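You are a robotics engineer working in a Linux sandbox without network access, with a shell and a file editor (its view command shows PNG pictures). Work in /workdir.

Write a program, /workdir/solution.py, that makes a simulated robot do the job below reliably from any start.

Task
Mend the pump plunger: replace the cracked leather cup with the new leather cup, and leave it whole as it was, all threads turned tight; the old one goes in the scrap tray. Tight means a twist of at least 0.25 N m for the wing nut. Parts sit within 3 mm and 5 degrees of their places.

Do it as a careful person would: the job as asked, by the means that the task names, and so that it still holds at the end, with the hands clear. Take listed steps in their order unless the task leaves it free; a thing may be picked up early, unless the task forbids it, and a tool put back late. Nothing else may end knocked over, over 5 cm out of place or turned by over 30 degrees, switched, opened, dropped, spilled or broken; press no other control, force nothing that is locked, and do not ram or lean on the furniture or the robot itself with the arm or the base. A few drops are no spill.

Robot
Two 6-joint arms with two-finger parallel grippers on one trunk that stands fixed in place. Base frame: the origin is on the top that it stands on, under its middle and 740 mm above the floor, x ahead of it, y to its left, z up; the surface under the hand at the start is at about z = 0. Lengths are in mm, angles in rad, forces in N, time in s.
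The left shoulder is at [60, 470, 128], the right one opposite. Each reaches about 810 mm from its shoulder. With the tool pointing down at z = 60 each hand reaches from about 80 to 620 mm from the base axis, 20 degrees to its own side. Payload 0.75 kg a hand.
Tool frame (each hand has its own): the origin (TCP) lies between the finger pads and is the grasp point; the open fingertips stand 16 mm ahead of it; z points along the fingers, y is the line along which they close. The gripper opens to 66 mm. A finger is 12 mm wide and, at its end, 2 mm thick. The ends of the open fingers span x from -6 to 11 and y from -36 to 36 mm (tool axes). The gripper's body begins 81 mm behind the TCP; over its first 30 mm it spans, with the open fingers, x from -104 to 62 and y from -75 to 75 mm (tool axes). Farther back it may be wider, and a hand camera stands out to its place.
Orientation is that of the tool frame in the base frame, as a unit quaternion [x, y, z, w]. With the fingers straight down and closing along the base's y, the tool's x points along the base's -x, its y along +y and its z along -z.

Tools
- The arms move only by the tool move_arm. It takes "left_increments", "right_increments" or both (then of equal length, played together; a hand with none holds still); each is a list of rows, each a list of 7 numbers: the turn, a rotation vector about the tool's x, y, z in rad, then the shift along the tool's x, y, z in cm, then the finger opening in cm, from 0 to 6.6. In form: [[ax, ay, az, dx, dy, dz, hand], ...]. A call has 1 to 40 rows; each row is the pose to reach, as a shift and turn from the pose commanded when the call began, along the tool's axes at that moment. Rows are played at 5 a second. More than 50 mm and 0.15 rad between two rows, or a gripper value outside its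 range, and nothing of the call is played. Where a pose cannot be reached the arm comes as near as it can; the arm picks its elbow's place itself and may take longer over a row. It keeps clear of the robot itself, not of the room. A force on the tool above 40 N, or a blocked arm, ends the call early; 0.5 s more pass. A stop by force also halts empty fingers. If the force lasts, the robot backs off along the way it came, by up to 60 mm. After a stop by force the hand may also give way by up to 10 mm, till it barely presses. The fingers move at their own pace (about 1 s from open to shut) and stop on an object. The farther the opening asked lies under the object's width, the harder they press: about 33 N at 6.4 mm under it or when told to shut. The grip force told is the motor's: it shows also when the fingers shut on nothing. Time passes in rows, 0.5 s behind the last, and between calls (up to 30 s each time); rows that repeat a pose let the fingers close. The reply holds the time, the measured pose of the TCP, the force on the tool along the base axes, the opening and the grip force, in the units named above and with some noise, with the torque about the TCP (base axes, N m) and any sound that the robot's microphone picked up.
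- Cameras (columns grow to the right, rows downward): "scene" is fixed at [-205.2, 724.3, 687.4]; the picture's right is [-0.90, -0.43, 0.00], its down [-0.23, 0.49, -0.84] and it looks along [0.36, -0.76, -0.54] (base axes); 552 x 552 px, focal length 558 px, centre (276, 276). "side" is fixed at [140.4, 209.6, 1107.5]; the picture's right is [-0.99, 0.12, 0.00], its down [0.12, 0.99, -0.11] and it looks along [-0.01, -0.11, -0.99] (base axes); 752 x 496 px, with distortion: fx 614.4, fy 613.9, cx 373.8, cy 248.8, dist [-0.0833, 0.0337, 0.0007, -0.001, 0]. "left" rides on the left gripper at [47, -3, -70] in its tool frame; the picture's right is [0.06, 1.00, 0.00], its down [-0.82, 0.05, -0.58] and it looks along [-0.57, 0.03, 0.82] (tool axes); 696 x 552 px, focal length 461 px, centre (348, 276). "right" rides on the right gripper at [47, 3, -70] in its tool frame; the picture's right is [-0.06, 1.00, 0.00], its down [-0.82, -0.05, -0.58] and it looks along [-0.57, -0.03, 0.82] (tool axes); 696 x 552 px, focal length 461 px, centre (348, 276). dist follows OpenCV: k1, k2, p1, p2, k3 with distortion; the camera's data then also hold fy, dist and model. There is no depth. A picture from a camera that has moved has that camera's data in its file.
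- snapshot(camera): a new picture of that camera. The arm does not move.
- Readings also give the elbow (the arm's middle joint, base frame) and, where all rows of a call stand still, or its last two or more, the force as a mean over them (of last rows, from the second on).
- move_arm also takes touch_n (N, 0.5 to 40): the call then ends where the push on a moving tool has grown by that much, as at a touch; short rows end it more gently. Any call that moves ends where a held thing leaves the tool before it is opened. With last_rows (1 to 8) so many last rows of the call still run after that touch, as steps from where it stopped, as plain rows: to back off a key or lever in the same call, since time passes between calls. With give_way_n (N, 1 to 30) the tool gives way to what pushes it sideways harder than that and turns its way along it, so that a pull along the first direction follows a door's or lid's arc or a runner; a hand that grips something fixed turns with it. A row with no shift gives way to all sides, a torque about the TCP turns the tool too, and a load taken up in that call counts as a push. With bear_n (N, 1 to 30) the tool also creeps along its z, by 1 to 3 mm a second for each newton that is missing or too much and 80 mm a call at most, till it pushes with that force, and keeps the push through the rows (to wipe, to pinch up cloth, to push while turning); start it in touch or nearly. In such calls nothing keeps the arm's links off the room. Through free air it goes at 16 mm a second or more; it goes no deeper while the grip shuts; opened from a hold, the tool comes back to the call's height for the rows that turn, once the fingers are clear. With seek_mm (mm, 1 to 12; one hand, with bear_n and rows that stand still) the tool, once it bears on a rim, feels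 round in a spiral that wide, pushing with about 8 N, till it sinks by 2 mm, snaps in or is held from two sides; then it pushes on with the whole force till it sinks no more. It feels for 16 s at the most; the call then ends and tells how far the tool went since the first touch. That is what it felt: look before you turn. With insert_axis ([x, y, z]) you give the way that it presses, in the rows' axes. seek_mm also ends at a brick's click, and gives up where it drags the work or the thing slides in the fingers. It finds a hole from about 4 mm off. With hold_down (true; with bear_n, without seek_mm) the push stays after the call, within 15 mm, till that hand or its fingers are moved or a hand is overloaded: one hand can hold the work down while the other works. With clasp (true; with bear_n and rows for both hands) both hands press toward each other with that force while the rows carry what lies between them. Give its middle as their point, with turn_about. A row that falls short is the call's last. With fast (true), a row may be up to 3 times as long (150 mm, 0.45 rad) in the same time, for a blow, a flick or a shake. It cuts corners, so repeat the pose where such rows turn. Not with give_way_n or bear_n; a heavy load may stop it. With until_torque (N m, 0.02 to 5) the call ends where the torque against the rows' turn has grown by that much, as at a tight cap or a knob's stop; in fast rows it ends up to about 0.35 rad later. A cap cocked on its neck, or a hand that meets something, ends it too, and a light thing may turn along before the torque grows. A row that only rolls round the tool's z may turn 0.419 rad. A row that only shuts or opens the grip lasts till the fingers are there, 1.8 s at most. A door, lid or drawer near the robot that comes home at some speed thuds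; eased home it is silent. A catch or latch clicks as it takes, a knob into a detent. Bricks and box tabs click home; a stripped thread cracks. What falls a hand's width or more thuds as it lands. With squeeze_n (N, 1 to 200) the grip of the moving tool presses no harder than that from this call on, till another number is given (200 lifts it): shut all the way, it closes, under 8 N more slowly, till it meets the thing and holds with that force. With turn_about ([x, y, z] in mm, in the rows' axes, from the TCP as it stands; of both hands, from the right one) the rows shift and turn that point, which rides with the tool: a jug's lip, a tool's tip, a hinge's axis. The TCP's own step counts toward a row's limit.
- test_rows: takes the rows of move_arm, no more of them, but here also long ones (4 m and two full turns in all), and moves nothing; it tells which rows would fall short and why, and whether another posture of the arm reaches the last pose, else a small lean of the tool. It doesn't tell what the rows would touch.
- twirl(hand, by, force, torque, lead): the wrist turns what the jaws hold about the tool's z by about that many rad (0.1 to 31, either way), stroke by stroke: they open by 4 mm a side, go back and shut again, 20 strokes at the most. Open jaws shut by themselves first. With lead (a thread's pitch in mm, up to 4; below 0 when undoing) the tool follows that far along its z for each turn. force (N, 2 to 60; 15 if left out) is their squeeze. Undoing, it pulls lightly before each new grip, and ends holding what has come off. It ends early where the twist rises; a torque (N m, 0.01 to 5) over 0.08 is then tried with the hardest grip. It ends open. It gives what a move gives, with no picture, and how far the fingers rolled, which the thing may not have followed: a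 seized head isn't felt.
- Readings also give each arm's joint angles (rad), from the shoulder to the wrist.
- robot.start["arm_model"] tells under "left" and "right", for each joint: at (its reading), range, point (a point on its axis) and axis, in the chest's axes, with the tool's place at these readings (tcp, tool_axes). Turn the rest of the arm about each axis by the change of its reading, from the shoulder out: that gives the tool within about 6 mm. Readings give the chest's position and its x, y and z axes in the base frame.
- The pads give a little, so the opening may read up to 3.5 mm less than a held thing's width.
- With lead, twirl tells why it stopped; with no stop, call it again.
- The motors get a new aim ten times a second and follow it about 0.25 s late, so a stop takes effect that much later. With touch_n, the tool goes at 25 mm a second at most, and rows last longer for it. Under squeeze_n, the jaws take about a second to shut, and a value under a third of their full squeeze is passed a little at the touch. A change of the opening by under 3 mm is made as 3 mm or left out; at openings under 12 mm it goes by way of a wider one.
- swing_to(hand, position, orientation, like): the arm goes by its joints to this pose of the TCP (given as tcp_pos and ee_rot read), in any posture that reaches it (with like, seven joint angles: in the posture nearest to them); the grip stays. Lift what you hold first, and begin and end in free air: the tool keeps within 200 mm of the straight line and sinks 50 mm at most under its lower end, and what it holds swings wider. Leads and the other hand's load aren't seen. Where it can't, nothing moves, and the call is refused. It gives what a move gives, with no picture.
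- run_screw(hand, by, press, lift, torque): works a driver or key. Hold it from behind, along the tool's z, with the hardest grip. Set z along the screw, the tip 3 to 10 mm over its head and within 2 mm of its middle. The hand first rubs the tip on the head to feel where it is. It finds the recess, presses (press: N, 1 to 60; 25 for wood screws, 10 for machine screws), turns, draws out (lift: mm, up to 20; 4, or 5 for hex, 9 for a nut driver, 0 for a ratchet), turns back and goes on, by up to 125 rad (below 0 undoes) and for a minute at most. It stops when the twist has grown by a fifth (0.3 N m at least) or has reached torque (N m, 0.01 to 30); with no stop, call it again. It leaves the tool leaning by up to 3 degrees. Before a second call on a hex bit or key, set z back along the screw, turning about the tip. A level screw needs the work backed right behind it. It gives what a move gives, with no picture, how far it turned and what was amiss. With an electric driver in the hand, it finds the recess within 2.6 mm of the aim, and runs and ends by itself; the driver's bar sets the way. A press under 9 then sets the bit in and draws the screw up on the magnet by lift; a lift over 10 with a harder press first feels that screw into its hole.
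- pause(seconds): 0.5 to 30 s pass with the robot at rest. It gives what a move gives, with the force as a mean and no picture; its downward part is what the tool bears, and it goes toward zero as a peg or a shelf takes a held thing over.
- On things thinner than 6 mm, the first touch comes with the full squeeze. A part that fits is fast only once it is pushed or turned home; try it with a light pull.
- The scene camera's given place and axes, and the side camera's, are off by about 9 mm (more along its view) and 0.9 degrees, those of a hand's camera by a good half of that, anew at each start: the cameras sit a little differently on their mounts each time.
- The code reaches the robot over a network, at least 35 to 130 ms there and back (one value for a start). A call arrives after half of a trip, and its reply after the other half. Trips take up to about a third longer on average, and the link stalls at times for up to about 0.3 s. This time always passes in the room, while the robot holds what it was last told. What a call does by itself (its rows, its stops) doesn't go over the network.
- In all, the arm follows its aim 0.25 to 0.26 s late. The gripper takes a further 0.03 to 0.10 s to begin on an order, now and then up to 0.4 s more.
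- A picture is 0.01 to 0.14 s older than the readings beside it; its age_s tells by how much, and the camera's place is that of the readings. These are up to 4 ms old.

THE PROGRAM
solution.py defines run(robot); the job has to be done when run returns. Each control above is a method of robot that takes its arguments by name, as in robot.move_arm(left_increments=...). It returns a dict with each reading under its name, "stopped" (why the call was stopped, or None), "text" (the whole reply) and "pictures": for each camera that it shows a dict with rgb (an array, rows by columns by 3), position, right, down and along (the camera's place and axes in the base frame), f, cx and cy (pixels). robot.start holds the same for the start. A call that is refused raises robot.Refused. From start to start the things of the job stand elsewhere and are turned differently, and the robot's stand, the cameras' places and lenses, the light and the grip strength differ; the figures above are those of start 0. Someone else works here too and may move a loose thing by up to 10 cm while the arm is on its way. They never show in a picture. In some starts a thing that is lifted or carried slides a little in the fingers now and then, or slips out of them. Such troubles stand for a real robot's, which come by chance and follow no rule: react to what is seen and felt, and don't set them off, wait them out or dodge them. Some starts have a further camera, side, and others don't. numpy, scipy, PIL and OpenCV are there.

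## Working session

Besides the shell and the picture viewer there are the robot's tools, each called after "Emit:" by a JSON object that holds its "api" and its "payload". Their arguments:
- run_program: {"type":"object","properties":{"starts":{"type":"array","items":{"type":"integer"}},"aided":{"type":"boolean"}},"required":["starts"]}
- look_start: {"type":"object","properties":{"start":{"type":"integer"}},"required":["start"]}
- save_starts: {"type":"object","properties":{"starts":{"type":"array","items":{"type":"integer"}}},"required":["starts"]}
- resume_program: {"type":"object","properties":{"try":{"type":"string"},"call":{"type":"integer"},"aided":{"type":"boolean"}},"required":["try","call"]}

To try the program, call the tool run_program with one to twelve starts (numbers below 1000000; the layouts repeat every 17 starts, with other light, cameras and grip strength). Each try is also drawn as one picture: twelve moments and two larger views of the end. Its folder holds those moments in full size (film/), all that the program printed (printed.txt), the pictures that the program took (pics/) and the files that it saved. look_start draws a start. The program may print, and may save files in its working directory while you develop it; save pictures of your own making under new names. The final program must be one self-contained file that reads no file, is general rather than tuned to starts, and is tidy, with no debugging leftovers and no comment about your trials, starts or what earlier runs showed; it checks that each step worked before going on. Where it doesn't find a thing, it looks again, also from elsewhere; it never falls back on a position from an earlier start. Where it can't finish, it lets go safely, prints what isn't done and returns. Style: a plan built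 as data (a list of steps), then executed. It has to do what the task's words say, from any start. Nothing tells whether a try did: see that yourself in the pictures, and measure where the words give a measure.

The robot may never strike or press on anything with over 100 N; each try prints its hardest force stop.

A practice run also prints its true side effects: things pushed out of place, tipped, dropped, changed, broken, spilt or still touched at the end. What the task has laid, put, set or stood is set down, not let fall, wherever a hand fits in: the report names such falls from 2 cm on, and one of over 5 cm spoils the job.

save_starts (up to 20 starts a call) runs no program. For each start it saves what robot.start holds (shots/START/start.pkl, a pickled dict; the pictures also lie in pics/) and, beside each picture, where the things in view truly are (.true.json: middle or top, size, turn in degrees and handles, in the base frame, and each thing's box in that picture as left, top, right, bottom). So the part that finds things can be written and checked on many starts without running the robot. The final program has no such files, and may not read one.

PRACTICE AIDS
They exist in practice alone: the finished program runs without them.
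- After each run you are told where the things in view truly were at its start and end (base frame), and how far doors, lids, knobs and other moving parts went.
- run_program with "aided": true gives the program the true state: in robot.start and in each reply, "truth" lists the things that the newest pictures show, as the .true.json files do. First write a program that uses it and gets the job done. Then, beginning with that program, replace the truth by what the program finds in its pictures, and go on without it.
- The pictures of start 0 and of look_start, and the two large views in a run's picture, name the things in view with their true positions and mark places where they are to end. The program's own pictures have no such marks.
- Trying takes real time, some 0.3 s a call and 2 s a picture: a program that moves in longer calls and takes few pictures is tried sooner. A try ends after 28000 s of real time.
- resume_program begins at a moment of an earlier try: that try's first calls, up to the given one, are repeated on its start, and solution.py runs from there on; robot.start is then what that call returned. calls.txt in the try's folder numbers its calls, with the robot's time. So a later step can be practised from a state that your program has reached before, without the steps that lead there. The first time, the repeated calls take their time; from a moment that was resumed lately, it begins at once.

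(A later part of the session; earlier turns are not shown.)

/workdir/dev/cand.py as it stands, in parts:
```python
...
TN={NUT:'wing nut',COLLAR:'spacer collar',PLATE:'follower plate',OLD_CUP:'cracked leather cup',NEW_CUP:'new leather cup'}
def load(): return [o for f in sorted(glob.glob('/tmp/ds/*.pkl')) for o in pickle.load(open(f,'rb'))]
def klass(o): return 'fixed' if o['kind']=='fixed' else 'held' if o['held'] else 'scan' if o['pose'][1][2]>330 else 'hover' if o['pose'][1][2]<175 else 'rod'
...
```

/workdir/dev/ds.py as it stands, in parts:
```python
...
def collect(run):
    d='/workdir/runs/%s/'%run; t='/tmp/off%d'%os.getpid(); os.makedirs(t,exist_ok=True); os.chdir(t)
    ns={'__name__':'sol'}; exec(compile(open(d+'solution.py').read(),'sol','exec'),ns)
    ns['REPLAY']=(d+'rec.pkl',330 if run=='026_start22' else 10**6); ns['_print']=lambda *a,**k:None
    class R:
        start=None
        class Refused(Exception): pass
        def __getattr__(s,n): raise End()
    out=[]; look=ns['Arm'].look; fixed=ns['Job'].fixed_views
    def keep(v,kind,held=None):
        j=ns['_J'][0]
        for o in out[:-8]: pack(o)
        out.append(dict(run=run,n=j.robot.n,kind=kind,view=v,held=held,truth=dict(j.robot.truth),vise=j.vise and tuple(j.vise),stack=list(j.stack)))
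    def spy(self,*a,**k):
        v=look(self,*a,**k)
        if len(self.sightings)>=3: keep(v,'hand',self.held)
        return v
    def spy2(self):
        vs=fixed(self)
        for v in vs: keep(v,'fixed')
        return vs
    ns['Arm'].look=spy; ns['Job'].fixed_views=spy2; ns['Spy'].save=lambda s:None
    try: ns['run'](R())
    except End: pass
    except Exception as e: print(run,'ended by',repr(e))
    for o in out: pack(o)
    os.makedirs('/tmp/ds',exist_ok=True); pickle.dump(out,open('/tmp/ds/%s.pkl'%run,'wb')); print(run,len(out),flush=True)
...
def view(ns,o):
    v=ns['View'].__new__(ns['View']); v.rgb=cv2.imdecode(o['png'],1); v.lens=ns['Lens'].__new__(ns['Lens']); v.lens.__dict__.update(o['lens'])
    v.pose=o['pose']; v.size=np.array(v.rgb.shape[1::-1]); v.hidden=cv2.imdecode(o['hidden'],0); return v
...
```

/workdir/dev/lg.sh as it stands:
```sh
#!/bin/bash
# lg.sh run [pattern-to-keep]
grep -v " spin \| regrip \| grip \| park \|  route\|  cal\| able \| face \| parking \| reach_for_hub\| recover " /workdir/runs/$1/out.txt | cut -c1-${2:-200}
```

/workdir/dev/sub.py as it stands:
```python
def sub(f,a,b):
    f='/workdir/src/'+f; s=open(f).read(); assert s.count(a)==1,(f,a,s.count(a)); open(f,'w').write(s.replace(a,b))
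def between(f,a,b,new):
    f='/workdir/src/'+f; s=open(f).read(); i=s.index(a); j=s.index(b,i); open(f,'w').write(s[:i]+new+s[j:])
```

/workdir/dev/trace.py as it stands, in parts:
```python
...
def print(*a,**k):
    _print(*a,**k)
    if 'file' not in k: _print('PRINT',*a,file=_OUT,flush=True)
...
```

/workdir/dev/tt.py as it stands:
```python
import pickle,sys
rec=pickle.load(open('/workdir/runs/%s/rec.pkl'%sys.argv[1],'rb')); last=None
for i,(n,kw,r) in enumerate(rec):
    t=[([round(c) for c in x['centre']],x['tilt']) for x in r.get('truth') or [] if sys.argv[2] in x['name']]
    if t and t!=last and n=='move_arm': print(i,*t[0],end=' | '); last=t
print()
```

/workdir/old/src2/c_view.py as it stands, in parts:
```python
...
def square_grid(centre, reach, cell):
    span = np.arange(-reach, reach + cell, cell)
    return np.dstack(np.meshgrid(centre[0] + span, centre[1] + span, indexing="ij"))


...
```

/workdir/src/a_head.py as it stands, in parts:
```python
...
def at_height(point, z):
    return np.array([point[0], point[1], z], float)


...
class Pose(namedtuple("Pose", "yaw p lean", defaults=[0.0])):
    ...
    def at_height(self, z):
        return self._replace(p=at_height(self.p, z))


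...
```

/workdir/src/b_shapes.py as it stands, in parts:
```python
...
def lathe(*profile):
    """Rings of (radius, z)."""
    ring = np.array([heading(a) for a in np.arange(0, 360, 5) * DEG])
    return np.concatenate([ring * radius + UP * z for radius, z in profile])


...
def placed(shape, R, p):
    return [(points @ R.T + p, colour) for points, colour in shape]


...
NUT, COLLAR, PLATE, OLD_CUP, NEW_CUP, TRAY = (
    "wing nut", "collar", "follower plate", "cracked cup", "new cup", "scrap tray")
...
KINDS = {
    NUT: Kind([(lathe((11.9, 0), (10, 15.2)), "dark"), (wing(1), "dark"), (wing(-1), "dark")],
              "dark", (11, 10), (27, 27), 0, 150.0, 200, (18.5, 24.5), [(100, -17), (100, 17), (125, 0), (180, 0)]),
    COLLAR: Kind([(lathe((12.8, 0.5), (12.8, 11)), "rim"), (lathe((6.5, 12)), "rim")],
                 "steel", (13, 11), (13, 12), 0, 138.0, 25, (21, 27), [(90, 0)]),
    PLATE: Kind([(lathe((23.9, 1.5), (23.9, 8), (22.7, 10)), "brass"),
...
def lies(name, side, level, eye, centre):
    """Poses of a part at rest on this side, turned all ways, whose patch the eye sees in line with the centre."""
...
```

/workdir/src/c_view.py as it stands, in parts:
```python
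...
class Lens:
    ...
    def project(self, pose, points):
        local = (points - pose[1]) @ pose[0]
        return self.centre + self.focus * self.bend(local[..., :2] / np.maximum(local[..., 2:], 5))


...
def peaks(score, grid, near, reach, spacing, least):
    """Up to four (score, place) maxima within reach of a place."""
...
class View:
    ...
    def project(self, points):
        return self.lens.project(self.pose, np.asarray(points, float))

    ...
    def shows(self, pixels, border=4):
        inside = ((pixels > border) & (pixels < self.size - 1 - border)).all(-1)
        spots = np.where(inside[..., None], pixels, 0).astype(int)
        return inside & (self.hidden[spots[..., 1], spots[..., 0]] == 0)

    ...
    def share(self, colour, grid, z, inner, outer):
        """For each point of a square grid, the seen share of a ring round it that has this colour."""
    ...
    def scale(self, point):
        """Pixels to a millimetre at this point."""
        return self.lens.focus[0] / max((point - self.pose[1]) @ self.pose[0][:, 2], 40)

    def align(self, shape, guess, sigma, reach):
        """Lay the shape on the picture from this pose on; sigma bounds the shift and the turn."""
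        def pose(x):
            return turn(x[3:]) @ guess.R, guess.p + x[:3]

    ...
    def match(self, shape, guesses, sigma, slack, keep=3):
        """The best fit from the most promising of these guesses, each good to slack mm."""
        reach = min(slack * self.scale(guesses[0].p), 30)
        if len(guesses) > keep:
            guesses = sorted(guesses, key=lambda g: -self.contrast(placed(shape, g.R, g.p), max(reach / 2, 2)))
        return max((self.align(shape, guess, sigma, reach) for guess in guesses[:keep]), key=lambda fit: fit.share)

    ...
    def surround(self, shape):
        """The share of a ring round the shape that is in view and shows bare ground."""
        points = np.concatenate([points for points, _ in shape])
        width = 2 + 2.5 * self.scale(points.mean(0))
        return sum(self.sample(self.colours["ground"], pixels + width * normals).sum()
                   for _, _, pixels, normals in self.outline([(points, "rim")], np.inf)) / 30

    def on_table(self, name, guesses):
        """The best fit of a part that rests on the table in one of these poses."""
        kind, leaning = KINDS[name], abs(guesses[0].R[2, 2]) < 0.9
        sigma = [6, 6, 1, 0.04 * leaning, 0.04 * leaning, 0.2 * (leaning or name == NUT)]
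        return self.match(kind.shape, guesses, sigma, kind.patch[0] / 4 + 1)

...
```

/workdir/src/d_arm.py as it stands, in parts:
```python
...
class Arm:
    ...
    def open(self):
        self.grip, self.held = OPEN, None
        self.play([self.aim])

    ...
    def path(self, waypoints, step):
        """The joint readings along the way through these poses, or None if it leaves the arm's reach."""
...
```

```bash
cd /workdir; for s in 16 14; do dev/lg.sh 031_start$s 200 | awk '/=== .* flip/{f=1} f' | grep -v " scan \|test_rows\|reach_down.*->" | head -36; python3 dev/tt.py 031_start$s "new leather"; done
```

```text
=== #17 flip t=24.4
#19 hover Pose([ 297.6 -158.7   16.4] yaw 225 lean -0.65) rank 0 gap 36
#27-28 lift [R, new cup, Fit([ 292.  -164.3   12.1] yaw 0 tilt 180.0 sh 1.00)] -> None [ 296.2 -160.7   57.1] roll -0.13 F[ 0.  0. -4.] Mz -0.03 op 54.3 Fit([3.4 0.  7. ] yaw -129 tilt 37.3 sh 1.00)
#30 hover Pose([ 290. -230.   72.] yaw -74 lean 1.60) rank 0 gap 42
#46 spot new cup 0.47 -> Fit([ 346.8 -284.     0.1] yaw -0 tilt 0.0 sh 0.76)  TRUE [349.0, -285.0] z0.0 yaw 173.0 tilt 0 | others []
FLIPPED  TRUE [349.0, -285.0] z0.0 yaw 173.0 tilt 0
#48 hover Pose([ 352.3 -278.5   16.4] yaw 225 lean -0.65) rank 0 gap 53
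#52-53 lift [R, new cup, Fit([ 346.8 -284.    12.1] yaw -0 tilt 180.0 sh 1.00)] -> None [ 352.1 -278.1   60.1] roll 0.20 F[ 0.  1. -5.] Mz -0.01 op 53.6 Fit([ 3.9 -0.   8.5] yaw -129 tilt 37.2 sh 1.00
#55 hover Pose([ 280. -180.   72.] yaw -67 lean 1.60) rank 0 gap 37
#71 spot new cup 0.47 -> Fit([ 291.7 -219.8   18.2] yaw -0 tilt 180.0 sh 0.88)  TRUE [294.0, -221.0] z0.0 yaw -173.0 tilt 180 | others [(162, 627, 0, 0.04)]
FLIPPED  TRUE [294.0, -221.0] z0.0 yaw -173.0 tilt 180
=== #71 right it t=112.4
#73 hover Pose([ 293.9 -217.5   16.4] yaw 225 lean -0.65) rank 0 gap 53
#74 spot new cup 0.26 -> Fit([ 291.4 -218.8    3. ] yaw 0 tilt 0.0 sh 0.87)  TRUE [294.0, -221.0] z0.0 yaw -173.0 tilt 180 | others []
#76 hover Pose([ 291.4 -218.8   21.5] yaw -133 lean 0.00) rank 0 gap 45
#77 spot new cup 0.26 -> Fit([ 291.4 -218.7    2.3] yaw 0 tilt 0.0 sh 0.85)  TRUE [294.0, -221.0] z0.0 yaw -173.0 tilt 180 | others []
#81-82 lift [R, new cup, Fit([ 291.4 -218.7    2.3] yaw 0 tilt 0.0 sh 0.85)] -> None [ 291.9 -220.6   60.2] roll 0.00 F[ 0.  1. -5.] Mz 0.06 op 53.1 Fit([-0.1  0.  17. ] yaw 0 tilt 179.9 sh 1.00)
#85 hover Pose([  70.1 -120.    17. ] yaw -2 lean -0.00) rank 0 gap 29
#86-86 sight_hold [view] -> None [  69.3 -120.5   60.1] roll 1.57 F[-0.  1.  3.] Mz -0.02 op 53.1 Fit([ 0.   0.1 16.3] yaw -0 tilt 176.9 sh 0.72) TRUE [73.0, -122.0] z39.0 yaw -42.0 tilt 179
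#91 spot new cup 0.26 -> Fit([  72.1 -119.6   16.5] yaw 0 tilt 180.0 sh 0.75)  TRUE [76.0, -121.0] z-1.0 yaw -45.0 tilt 179 | others []
#82-91 set_down [R, [  70. -120.    0.]] -> view [  75.2 -119.8   58.9] roll 1.59 F[-0.  0. -4.] Mz -0.03 op 66.0 
END  TRUE [76.0, -121.0] z-1.0 yaw -45.0 tilt 179
PRINT The plunger is mended.
2 [294, -166, 9] 0 | 27 [295, -167, 9] 0 | 28 [293, -168, 50] 0 | 30 [292, -221, 81] 129 | 31 [348, -285, 11] 2 | 33 [349, -285, 9] 0 | 52 [349, -286, 9] 0 | 53 [349, -285, 53] 0 | 55 [282, -172, 82] 129 | 56 [294, -221, 10] 178 | 58 [294, -221, 9] 180 | 82 [294, -223, 50] 180 | 84 [73, -122, 50] 179 | 85 [73, -122, 49] 179 | 87 [75, -122, 12] 177 | 88 [76, -121, 9] 179 | 
=== #17 flip t=26.1
#19 hover Pose([343.1  16.5  16.4] yaw 135 lean -0.65) rank 4 gap 41
#23-24 lift [R, new cup, Fit([337.6  22.1  12. ] yaw -0 tilt 180.0 sh 1.00)] -> None [341.1  16.8  52.6] roll -1.83 F[ 1.  1. -4.] Mz -0.10 op 52.4 Fit([ 3.  -0.   7.5] yaw 128 tilt 37.5 sh 1.00)
#27 hover Pose([ 260. -200.   72.] yaw -82 lean 1.60) rank 0 gap 44
#43 spot new cup 0.47 -> Fit([ 282.3 -197.7   18.5] yaw 0 tilt 180.0 sh 0.89)  TRUE [280.0, -199.0] z0.0 yaw 38.0 tilt 180 | others [(70, 610, 0, 0.06)]
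FLIPPED  TRUE [280.0, -199.0] z0.0 yaw 38.0 tilt 180
=== #43 right it t=73.8
#45 hover Pose([ 284.4 -195.6   16.4] yaw 225 lean -0.65) rank 0 gap 47
#46 spot new cup 0.26 -> Fit([ 282.5 -198.9    3.6] yaw -0 tilt 0.0 sh 0.89)  TRUE [280.0, -199.0] z0.0 yaw 38.0 tilt 180 | others []
#48 hover Pose([ 282.5 -198.9   22.1] yaw -129 lean 0.00) rank 0 gap 50
#49 spot new cup 0.26 -> Fit([ 282.6 -198.4    3.3] yaw -0 tilt 0.0 sh 0.79)  TRUE [280.0, -199.0] z0.0 yaw 38.0 tilt 180 | others []
#57-58 lift [R, new cup, Fit([ 282.6 -198.4    3.3] yaw -0 tilt 0.0 sh 0.79)] -> None [ 281.7 -199.3   59.5] roll -0.01 F[ 1.  0. -4.] Mz 0.01 op 52.8 Fit([-0.1 -0.  17.3] yaw 0 tilt 179.8 sh 1.00)
#60 hover Pose([ 300.  -150.1   17.3] yaw -112 lean 0.00) rank 0 gap 32
#61-61 sight_hold [view] -> None [ 299.3 -148.2   62.8] roll 0.26 F[-0.  0.  2.] Mz 0.00 op 52.8 Fit([ 0.8  0.2 15.4] yaw -0 tilt 174.6 sh 0.73) TRUE [297.0, -149.0] z42.0 yaw 55.0 tilt 179
#66 spot new cup 0.26 -> Fit([ 301.8 -147.6    3. ] yaw -0 tilt 0.0 sh 0.80)  TRUE [299.0, -148.0] z0.0 yaw 54.0 tilt 180 | others []
#58-66 set_down [R, [ 300. -150.    0.]] -> view [ 300.3 -148.9   59. ] roll 0.25 F[ 2. -0. -5.] Mz -0.02 op 65.7 
END  TRUE [299.0, -148.0] z0.0 yaw 54.0 tilt 180
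PRINT The plunger is mended.
2 [337, 23, 9] 0 | 23 [336, 22, 9] 0 | 24 [334, 21, 45] 1 | 26 [258, -186, 84] 122 | 27 [259, -187, 81] 130 | 28 [280, -198, 11] 175 | 30 [280, -199, 9] 180 | 57 [279, -198, 9] 180 | 58 [279, -199, 48] 180 | 60 [297, -149, 52] 179 | 62 [297, -150, 15] 174 | 63 [299, -148, 9] 180 | 
```

```bash
cd /workdir && python3 - <<'E'
import sys; sys.path.insert(0,'dev')
from sub import *
between('c_view.py','''    def on_table''','''    def tray_votes''','''    def on_table(self, name, guesses):
        """The best fit of a part at rest in one of these poses; the bore shows which way up a disc is."""
        kind, leaning = KINDS[name], abs(guesses[0].R[2, 2]) < 0.9
        sigma = [6, 6, 1, 0.04 * leaning, 0.04 * leaning, 0.2 * (leaning or name == NUT)]
        fit = self.match(kind.shape, guesses, sigma, kind.patch[0] / 4 + 1)
        if name == NUT:
            return fit._replace(share=fit.share - 0.1 * fit.fallen)
        bore = lathe((6.4, kind.bulk[1] if (self.pose[1] - fit.p) @ fit.R[:, 2] > 0 else kind.mouth))
        bore = self.align([(bore, "rim")], fit, [0.5, 0.5, 0.5, 0, 0, 0], 1.5 * self.scale(fit.p))
        return fit._replace(share=fit.share * (0.65 + 0.35 * bore.share) - 0.05 * fit.fallen)

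    def find(self, name, near, reach):
        """Fits of this part within reach of a place and on that level, their share cut by what crowds or hides them."""
        kind, level = KINDS[name], near[2]
        radius, height = kind.patch
        grid = square_grid(near, reach + radius + 30, radius / 6)
        patch = self.share(kind.colour, grid, level + height, 0, radius)
        score = (patch > 0.3) * patch * self.share("ground", grid, level, 1.25 * radius + 6, 1.25 * radius + 20)
        for blob, place in peaks(score, grid, near, reach, 2 * radius, 0.15):
            fit = max((self.on_table(name, lies(name, side, level, self.pose[1], at_height(place, level + height)))
                       for side in ((0, 0), *kind.sides)), key=lambda fit: fit.share)
            yield fit._replace(share=(2 * fit.share + blob) / 3 * self.surround(placed(kind.shape, fit.R, fit.p)))

    def find_again(self, name, fit):
        """The fit of a part near the pose in which another picture showed it."""
        fit = self.on_table(name, [fit._replace(p=fit.p + [x, y, 0]) for x in range(-8, 9, 4) for y in range(-8, 9, 4)])
        return fit._replace(share=fit.share * self.surround(placed(KINDS[name].shape, fit.R, fit.p)))

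''')
E
mkdir -p /tmp/ds_old; python3 dev/ds.py 031_start16 031_start14 030_start16 >/dev/null & 
sed -i "s/330 if run=='026_start22' else 10\*\*6/{'026_start22':330,'029_start18':420}.get(run,10**6)/" dev/ds.py; python3 dev/ds.py 029_start18 | tail -1; wait
cat > /tmp/b.py <<'E'
import sys,pickle; sys.path.insert(0,'/workdir/dev')
from cand import *
D=load(); out=[]
for i,o in enumerate(D):
    if i%2!=int(sys.argv[1]) or o['held']: continue
    v=None
    for name in (NEW_CUP,PLATE,COLLAR):
        t=o['truth'].get(TN[name])
        if not t or t['centre'][2]>30: continue
        if t['tilt']<5 and name!=PLATE and i%6>1: continue
        v=v or view(ns,o); c=np.array(t['centre'],float)
        if not v.shows(v.project(c),25) or (c-v.pose[1])@v.pose[0][:,2]<30: continue
        kind=KINDS[name]; radius,height=kind.patch; near=at_height(c,0)
        grid=square_grid(near,90,radius/6); patch=v.share(kind.colour,grid,height,0,radius)
        score=(patch>.3)*patch*v.share('ground',grid,0,1.25*radius+6,1.25*radius+20)
        for blob,place in peaks(score,grid,near,30,2*radius,.15)[:1]:
            S={s[0]:v.on_table(name,lies(name,s,0,v.pose[1],at_height(place,height))).share for s in ((0,0),*kind.sides)}
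            out.append((name,klass(o),t['tilt'],S,o['run'],o['n']))
pickle.dump(out,open('/tmp/b%s.pkl'%sys.argv[1],'wb'))
E
(python3 /tmp/b.py 0 & python3 /tmp/b.py 1; wait); cat > /tmp/c.py <<'E'
import pickle,numpy as np
R=pickle.load(open('/tmp/b0.pkl','rb'))+pickle.load(open('/tmp/b1.pkl','rb'))
for name in ('new cup','follower plate','collar'):
  for k in ('hover','scan','fixed'):
    for tt in (0,90,180):
        S=[r for r in R if r[0]==name and r[1]==k and abs(r[2]-tt)<30]
        if not S: continue
        key=0 if name=='collar' and tt==180 else tt
        m=sorted((r[3][key]-max(v for s,v in r[3].items() if s!=key),r[4][:3]+r[4][9:],r[5]) for r in S)
        print(name,k,tt,len(S),'own med %.2f'%np.median([r[3][key] for r in S]),'margin',np.round([x[0] for x in m[:6]],2),'med %.2f'%m[len(m)//2][0],[x[1:] for x in m[:3] if x[0]<0])
E
python3 /tmp/c.py
```

```text
029_start18 79
new cup hover 0 10 own med 0.91 margin [0.33 0.34 0.37 0.42 0.44 0.46] med 0.46 []
new cup hover 180 6 own med 0.80 margin [-0.28 -0.26  0.16  0.21  0.28  0.4 ] med 0.21 [('03114', 66), ('03114', 49)]
new cup scan 0 39 own med 0.86 margin [0.03 0.08 0.11 0.15 0.16 0.17] med 0.38 []
new cup scan 180 6 own med 0.88 margin [0.37 0.38 0.46 0.48 0.52 0.53] med 0.48 []
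new cup fixed 0 50 own med 0.97 margin [-0.05  0.    0.03  0.03  0.03  0.03] med 0.23 [('02622', 8)]
follower plate hover 0 43 own med 0.85 margin [0.13 0.18 0.2  0.24 0.25 0.25] med 0.46 []
follower plate hover 90 4 own med 0.36 margin [0.19 0.23 0.31 0.33] med 0.31 []
follower plate hover 180 4 own med 0.54 margin [0.07 0.08 0.12 0.18] med 0.12 []
follower plate scan 0 19 own med 0.84 margin [0.14 0.18 0.27 0.27 0.29 0.33] med 0.37 []
follower plate scan 90 17 own med 0.50 margin [0.04 0.08 0.16 0.17 0.18 0.18] med 0.31 []
follower plate scan 180 4 own med 0.46 margin [-0.05 -0.    0.02  0.09] med 0.02 [('02918', 225), ('02918', 216)]
follower plate fixed 0 31 own med 0.84 margin [-0.32 -0.24 -0.06 -0.02  0.05  0.08] med 0.25 [('0184', 144), ('02414', 130), ('0184', 144)]
follower plate fixed 90 3 own med 0.39 margin [-0.25 -0.25 -0.22] med -0.25 [('02918', 372), ('02918', 352), ('02918', 392)]
follower plate fixed 180 1 own med 0.46 margin [-0.41] med -0.41 [('02918', 268)]
collar hover 0 25 own med 0.81 margin [0.38 0.45 0.47 0.48 0.49 0.5 ] med 0.59 []
collar hover 180 5 own med 0.65 margin [0.05 0.31 0.41 0.46 0.52] med 0.41 []
collar scan 0 20 own med 0.82 margin [0.2  0.23 0.26 0.3  0.33 0.37] med 0.41 []
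collar scan 180 6 own med 0.73 margin [0.12 0.29 0.29 0.3  0.36 0.42] med 0.30 []
collar fixed 0 12 own med 0.80 margin [-0.17  0.06  0.11  0.12  0.13  0.19] med 0.20 [('0242', 158)]
collar fixed 180 2 own med 0.73 margin [-0.    0.11] med 0.11 [('02620', 242)]
```

```bash
cd /workdir; wc -l src/*.py; cat dev/mk.sh; cat dev/sc.py; cat dev/flip.py; cat dev/drop.py
```

```text
  106 src/a_head.py
  105 src/b_shapes.py
  295 src/c_view.py
  402 src/d_arm.py
  173 src/e_space.py
  645 src/f_job.py
 1726 total
#!/bin/bash
cd /workdir; cat src/*.py dev/devlog.py "$@" > solution.py; python3 -c "import ast;ast.parse(open('solution.py').read())"
PLAN=PLAN[:3]+[("flip",_flip,NEW_CUP,2),("right it",_right,NEW_CUP)]
CAP=230
# practice only: turn a part upside down first, then let the program deal with it
def _flip(job,name,times):
    for k in range(times):
        if name in job.stack: job.lay_aside(name)
        place=job.locate(name); h=KINDS[name].bulk[1]
        if place.upside_down: return
        fake=Fit(place.R@turn([np.pi,0,0]),place.p+place.R[:,2]*(12 if name!=NUT else h),1.0)
        arm=job.use(job.able(at_height(place.p,GRIP_HEIGHT))[0])
        pose=job.hover(arm,job.grasps(arm,name,fake),HOVER); job.reach_down(arm,pose,True); job.grip(arm,name); job.lift(arm,name,fake)
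        p=job.space.parking([arm],job.vise.p+np.array([60,-150,0])); poses=[Pose(y,at_height(p,72),l) for y in arm.yaw_for(ROLLS,p) for l in (1.6,1.5,1.4)]
        job.hover(arm,job.space.rank(arm,p,poses,np.array([-100*q.lean for q in poses])),80)
        arm.open(); job.forget(name,p); job.locate(name)
        log('FLIPPED',_truth(name))
def _right(j,name):
    arm=j.fetch(name,at_height(j.vise.p,185)); j.set_down(arm,j.space.parking([arm],j.vise.p)); log('END',_truth(name))
# practice only: let go of a carried part at a random row
DROP_P={NUT:0.8,COLLAR:0.6,PLATE:0.5,OLD_CUP:0.5,NEW_CUP:0.5}; DROP_MAX=4
_play=Arm.play; _rng=[None]; _drops=[0]; _armed={}
_lift=Job.lift
def _lift2(self,arm,name,place):
    if _rng[0] is None: _rng[0]=np.random.default_rng(int(abs(sum(self.robot.start['left_tcp_pos'])*1000+self.robot.start['right_tcp_pos'][0]*77777))+SEED)
    r=_lift(self,arm,name,place)
    _armed[arm]=_drops[0]<DROP_MAX and _rng[0].random()<DROP_P[name]
    return r
Job.lift=_lift2
def _play2(self,aims,**o):
    if self.held and _armed.get(self) and len(aims)>8 and not o:
        _armed[self]=False; _drops[0]+=1
        k=int(_rng[0].integers(2,len(aims)-3)); aims=aims[:k+2]
        R0,p0=self.chain(self.aim)[:2]; poses=[self.chain(q)[:2] for q in aims]; self.aim=np.array(aims[-1])
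        rows=[[float(v) for v in (*turn_of(R0.T@R),*(R0.T@(p-p0)/10),0.0 if i<k-1 else min(6.6,self.width/10+0.8))] for i,(R,p) in enumerate(poses)]
        reply=self.robot.move_arm(**{self.side+'_increments':rows}); self.read(reply)
        if reply['stopped']: self.aim=self.q.copy()
        log('#%d'%self.robot.n,'DROP',self.held,'row',k,'at',poses[k][1].round(),'rod+',(poses[k][1]-_J[0].vise.p).round())
        self.lost,self.held=self.held,None
        raise Trouble('the %s left the fingers'%self.lost)
    return _play(self,aims,**o)
Arm.play=_play2
SEED=0
```

```bash
cd /workdir; cat src/a_head.py src/b_shapes.py
```

```text
"""Mend the pump plunger: swap the cracked leather cup for the new one.

Lengths are in mm, angles in rad, and places in the base frame. A thing's place is the
middle of its underside as it stands upright.
"""
from collections import namedtuple
from functools import cached_property
from itertools import chain, islice

import cv2
import numpy as np
from scipy import ndimage
from scipy.spatial.transform import Rotation

DEG = np.pi / 180
UP = np.array([0.0, 0.0, 1.0])


class Trouble(Exception):
    """A step did not work."""


# ---------------------------------------------------------------- geometry

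def turn(vector):
    return cv2.Rodrigues(np.array(vector, float))[0]


def turn_of(R):
    return Rotation.from_matrix(R).as_rotvec()


def wrap(angle, period=2 * np.pi):
    return (angle + period / 2) % period - period / 2


def heading(angle):
    return np.array([np.cos(angle), np.sin(angle), 0.0])


def bearing(vector):
    return np.arctan2(vector[1], vector[0])


def apart(a, b):
    """Distance in the plan view."""
    return np.hypot(a[0] - b[0], a[1] - b[1])


def at_height(point, z):
    return np.array([point[0], point[1], z], float)


def square_grid(centre, reach, cell):
    span = np.arange(-reach, reach + cell, cell)
    return np.dstack(np.meshgrid(centre[0] + span, centre[1] + span, indexing="ij"))


def robust_fit(residuals, start, sigma, centre=None, scale=1.0, rounds=4):
    """Gauss-Newton with Cauchy weights and a normal prior of spread sigma."""
    x = np.array(start, float)
    sigma = np.asarray(sigma, float)
    centre = x.copy() if centre is None else centre
    for _ in range(rounds):
        r, weight = residuals(x)
        J = np.column_stack([(residuals(x + step * 1e-4)[0] - r) * 1e4 for step in np.diag(sigma)])
        w = weight / (1 + (r / scale) ** 2)
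        step = np.linalg.solve(J.T @ (J * w[:, None]) + np.eye(len(x)),
                               J.T @ (w * r) + (x - centre) / sigma)
        x -= step * sigma
    return x


class Pose(namedtuple("Pose", "yaw p lean", defaults=[0.0])):
    """A hand's pose: the bearing of its camera side, its TCP, and how far it leans to that side."""

    def raised(self, by):
        return self._replace(p=self.p + UP * by)

    def at_height(self, z):
        return self._replace(p=at_height(self.p, z))


class Fit(namedtuple("Fit", "R p share")):
    """A thing's pose, and the share of its outline that a picture bears out."""

    @property
    def yaw(self):
        return bearing(self.R[:, 0])

    @property
    def tilt(self):
        return np.arccos(np.clip(self.R[2, 2], -1, 1))

    @property
    def fallen(self):
        return self.tilt > 45 * DEG

    @property
    def upside_down(self):
        return self.tilt > 160 * DEG


def upright(p, yaw=0.0, share=0.0):
    return Fit(turn(UP * yaw), np.array(p, float), share)


# ---------------------------------------------------------------- shapes
# A shape is a list of convex solids (points, colour), lowest first. The colour names the
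# picture signal that rises into the solid; a "rim" is any edge, and None only hides others.

def rounded_box(x, y, z, radius):
    bounds = np.array([x, y, z], float)
    ways = [heading(a * DEG) * np.cos(b * DEG) + UP * np.sin(b * DEG)
            for b in (0, 30, 60) for a in (0, 30, 60, 90)] + [UP]
    corner = np.diff(bounds).ravel() / 2 - radius + radius * np.array(ways)
    signs = [(a, b, c) for a in (-1, 1) for b in (-1, 1) for c in (-1, 1)]
    return np.concatenate([bounds.mean(1) + corner * sign for sign in signs])


def lathe(*profile):
    """Rings of (radius, z)."""
    ring = np.array([heading(a) for a in np.arange(0, 360, 5) * DEG])
    return np.concatenate([ring * radius + UP * z for radius, z in profile])


def wing(side):
    outline = [(8, 1), (18.7, 6.3), (26.9, 17.2), (26.9, 21.5), (21.1, 26.5), (17.5, 23.8), (8, 14.5)]
    return np.array([(side * r, y, z) for r, z in outline for y in (-2.25, 2.25)], float)


def placed(shape, R, p):
    return [(points @ R.T + p, colour) for points, colour in shape]


def fingers(opening):
    """Both fingers in the tool frame, as the hand camera sees their outline."""
    corners = np.array([(16.5, 20.3, -26.2), (8.3, 0.27, 16.5), (-1.5, -0.21, 15.3), (-22.7, 5.87, -41.3)])
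    return [(corners + [0, opening / 2, 0]) * [1, side, 1] for side in (-1, 1)]


NUT, COLLAR, PLATE, OLD_CUP, NEW_CUP, TRAY = (
    "wing nut", "collar", "follower plate", "cracked cup", "new cup", "scrap tray")

# A part: its shape, the colour, radius and height of the patch by which it is spotted, its
# radius and height, the heights of its bore's mouth and of its seat on the rod, the force
# to grip it with, the openings that then tell of a proper hold, and the other ways
# it can lie, as a tilt and a turn about its own axis in degrees.
Kind = namedtuple("Kind", "shape colour patch bulk mouth seat squeeze width sides")
CUP = lathe((29.1, 0), (29.1, 12), (28.3, 15), (25, 18))
KINDS = {
    NUT: Kind([(lathe((11.9, 0), (10, 15.2)), "dark"), (wing(1), "dark"), (wing(-1), "dark")],
              "dark", (11, 10), (27, 27), 0, 150.0, 200, (18.5, 24.5), [(100, -17), (100, 17), (125, 0), (180, 0)]),
    COLLAR: Kind([(lathe((12.8, 0.5), (12.8, 11)), "rim"), (lathe((6.5, 12)), "rim")],
                 "steel", (13, 11), (13, 12), 0, 138.0, 25, (21, 27), [(90, 0)]),
    PLATE: Kind([(lathe((23.9, 1.5), (23.9, 8), (22.7, 10)), "brass"),
                 (lathe((12, 16)), "rim"), (lathe((6.5, 16)), "rim")],
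                "brass", (24, 9), (24, 16), 0, 122.0, 25, (41, 49), [(90, 0), (180, 0)]),
    OLD_CUP: Kind([(CUP, "worn"), (lathe((6.4, 18)), "rim")],
                  "worn", (29, 13), (29, 18), 15, 104.0, 12, (48, 60), [(90, 0), (180, 0)]),
    NEW_CUP: Kind([(CUP, "orange"), (lathe((6.4, 18)), "rim")],
                  "orange", (29, 13), (29, 18), 15, 104.0, 12, (48, 60), [(90, 0), (180, 0)]),
}
WING_TIPS = 19.4      # their height on the nut
WING_SPAN = (47, 57)
STUD_TOP = 163.9
THREAD_TOP = 160.4
PITCH = 1.75
TRAY_FLOOR = 4.0

# The vise in its own frame: the plunger rod at the origin, x toward the handle.
VISE = [(rounded_box((-75.8, 86.1), (-50.9, 50.9), (0, 10.9), 4.8), "blue"),
        (rounded_box((-60.5, 75.6), (-28.4, 28.4), (5, 42), 5.6), "blue"),
        (rounded_box((13.9, 40.6), (-40.3, 40.3), (41, 73.7), 4.7), "blue"),
        (rounded_box((-40.3, -13.9), (-40.3, 40.3), (41, 73.7), 4.7), "blue"),
        (rounded_box((-14, 14), (-42, 42), (50, 75), 1), None),
        (rounded_box((75, 110), (-8, 8), (20, 38), 1), None),
        (rounded_box((92, 108), (-62, 62), (24, 34), 1), None)]


def vise_shape(stack):
    """The vise with these parts on the rod. Loose ones have play, so then the stud counts instead."""
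    parts = [solid for name in stack if name != NUT
             for solid in placed(KINDS[name].shape[:1], np.eye(3), UP * KINDS[name].seat)]
    if NUT in stack:
        return VISE + parts + [(lathe((13, 138), (13, 176)), None)]
    below = [(points, None) for points, _ in parts] or [(lathe((23.4, 109), (23.4, 115.2)), "brass")]
    return VISE + below + [(lathe((6.5, 120), (6.5, THREAD_TOP)), None), (lathe((5.0, STUD_TOP)), "rim")]


def lowest(shape, R):
    """How far the shape reaches below its origin when it is turned so."""
    return -min((points @ R[2]).min() for points, _ in shape)


def lies(name, side, level, eye, centre):
    """Poses of a part at rest on this side, turned all ways, whose patch the eye sees in line with the centre."""
    kind = KINDS[name]
    tipped = turn([side[0] * DEG, 0, 0]) @ turn(UP * side[1] * DEG)
    span = 360 if side[0] % 180 else 180 if name == NUT else 1
    height = level + lowest(kind.shape, tipped) + tipped[2, 2] * kind.patch[1]
    patch = centre + (eye - centre) * (height - centre[2]) / (eye[2] - centre[2])
    turns = [turn(UP * yaw) @ tipped for yaw in np.arange(0, span, 15) * DEG]
    return [Fit(R, patch - R[:, 2] * kind.patch[1], 0.0) for R in turns]


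def squeezed(name, opening):
    """A part's shape between the fingers, where leather gives way."""
    (body, colour), *rest = KINDS[name].shape
    return [(body * [1, min((opening + 1) / 58, 1) if body is CUP else 1, 1], colour), *rest]
```

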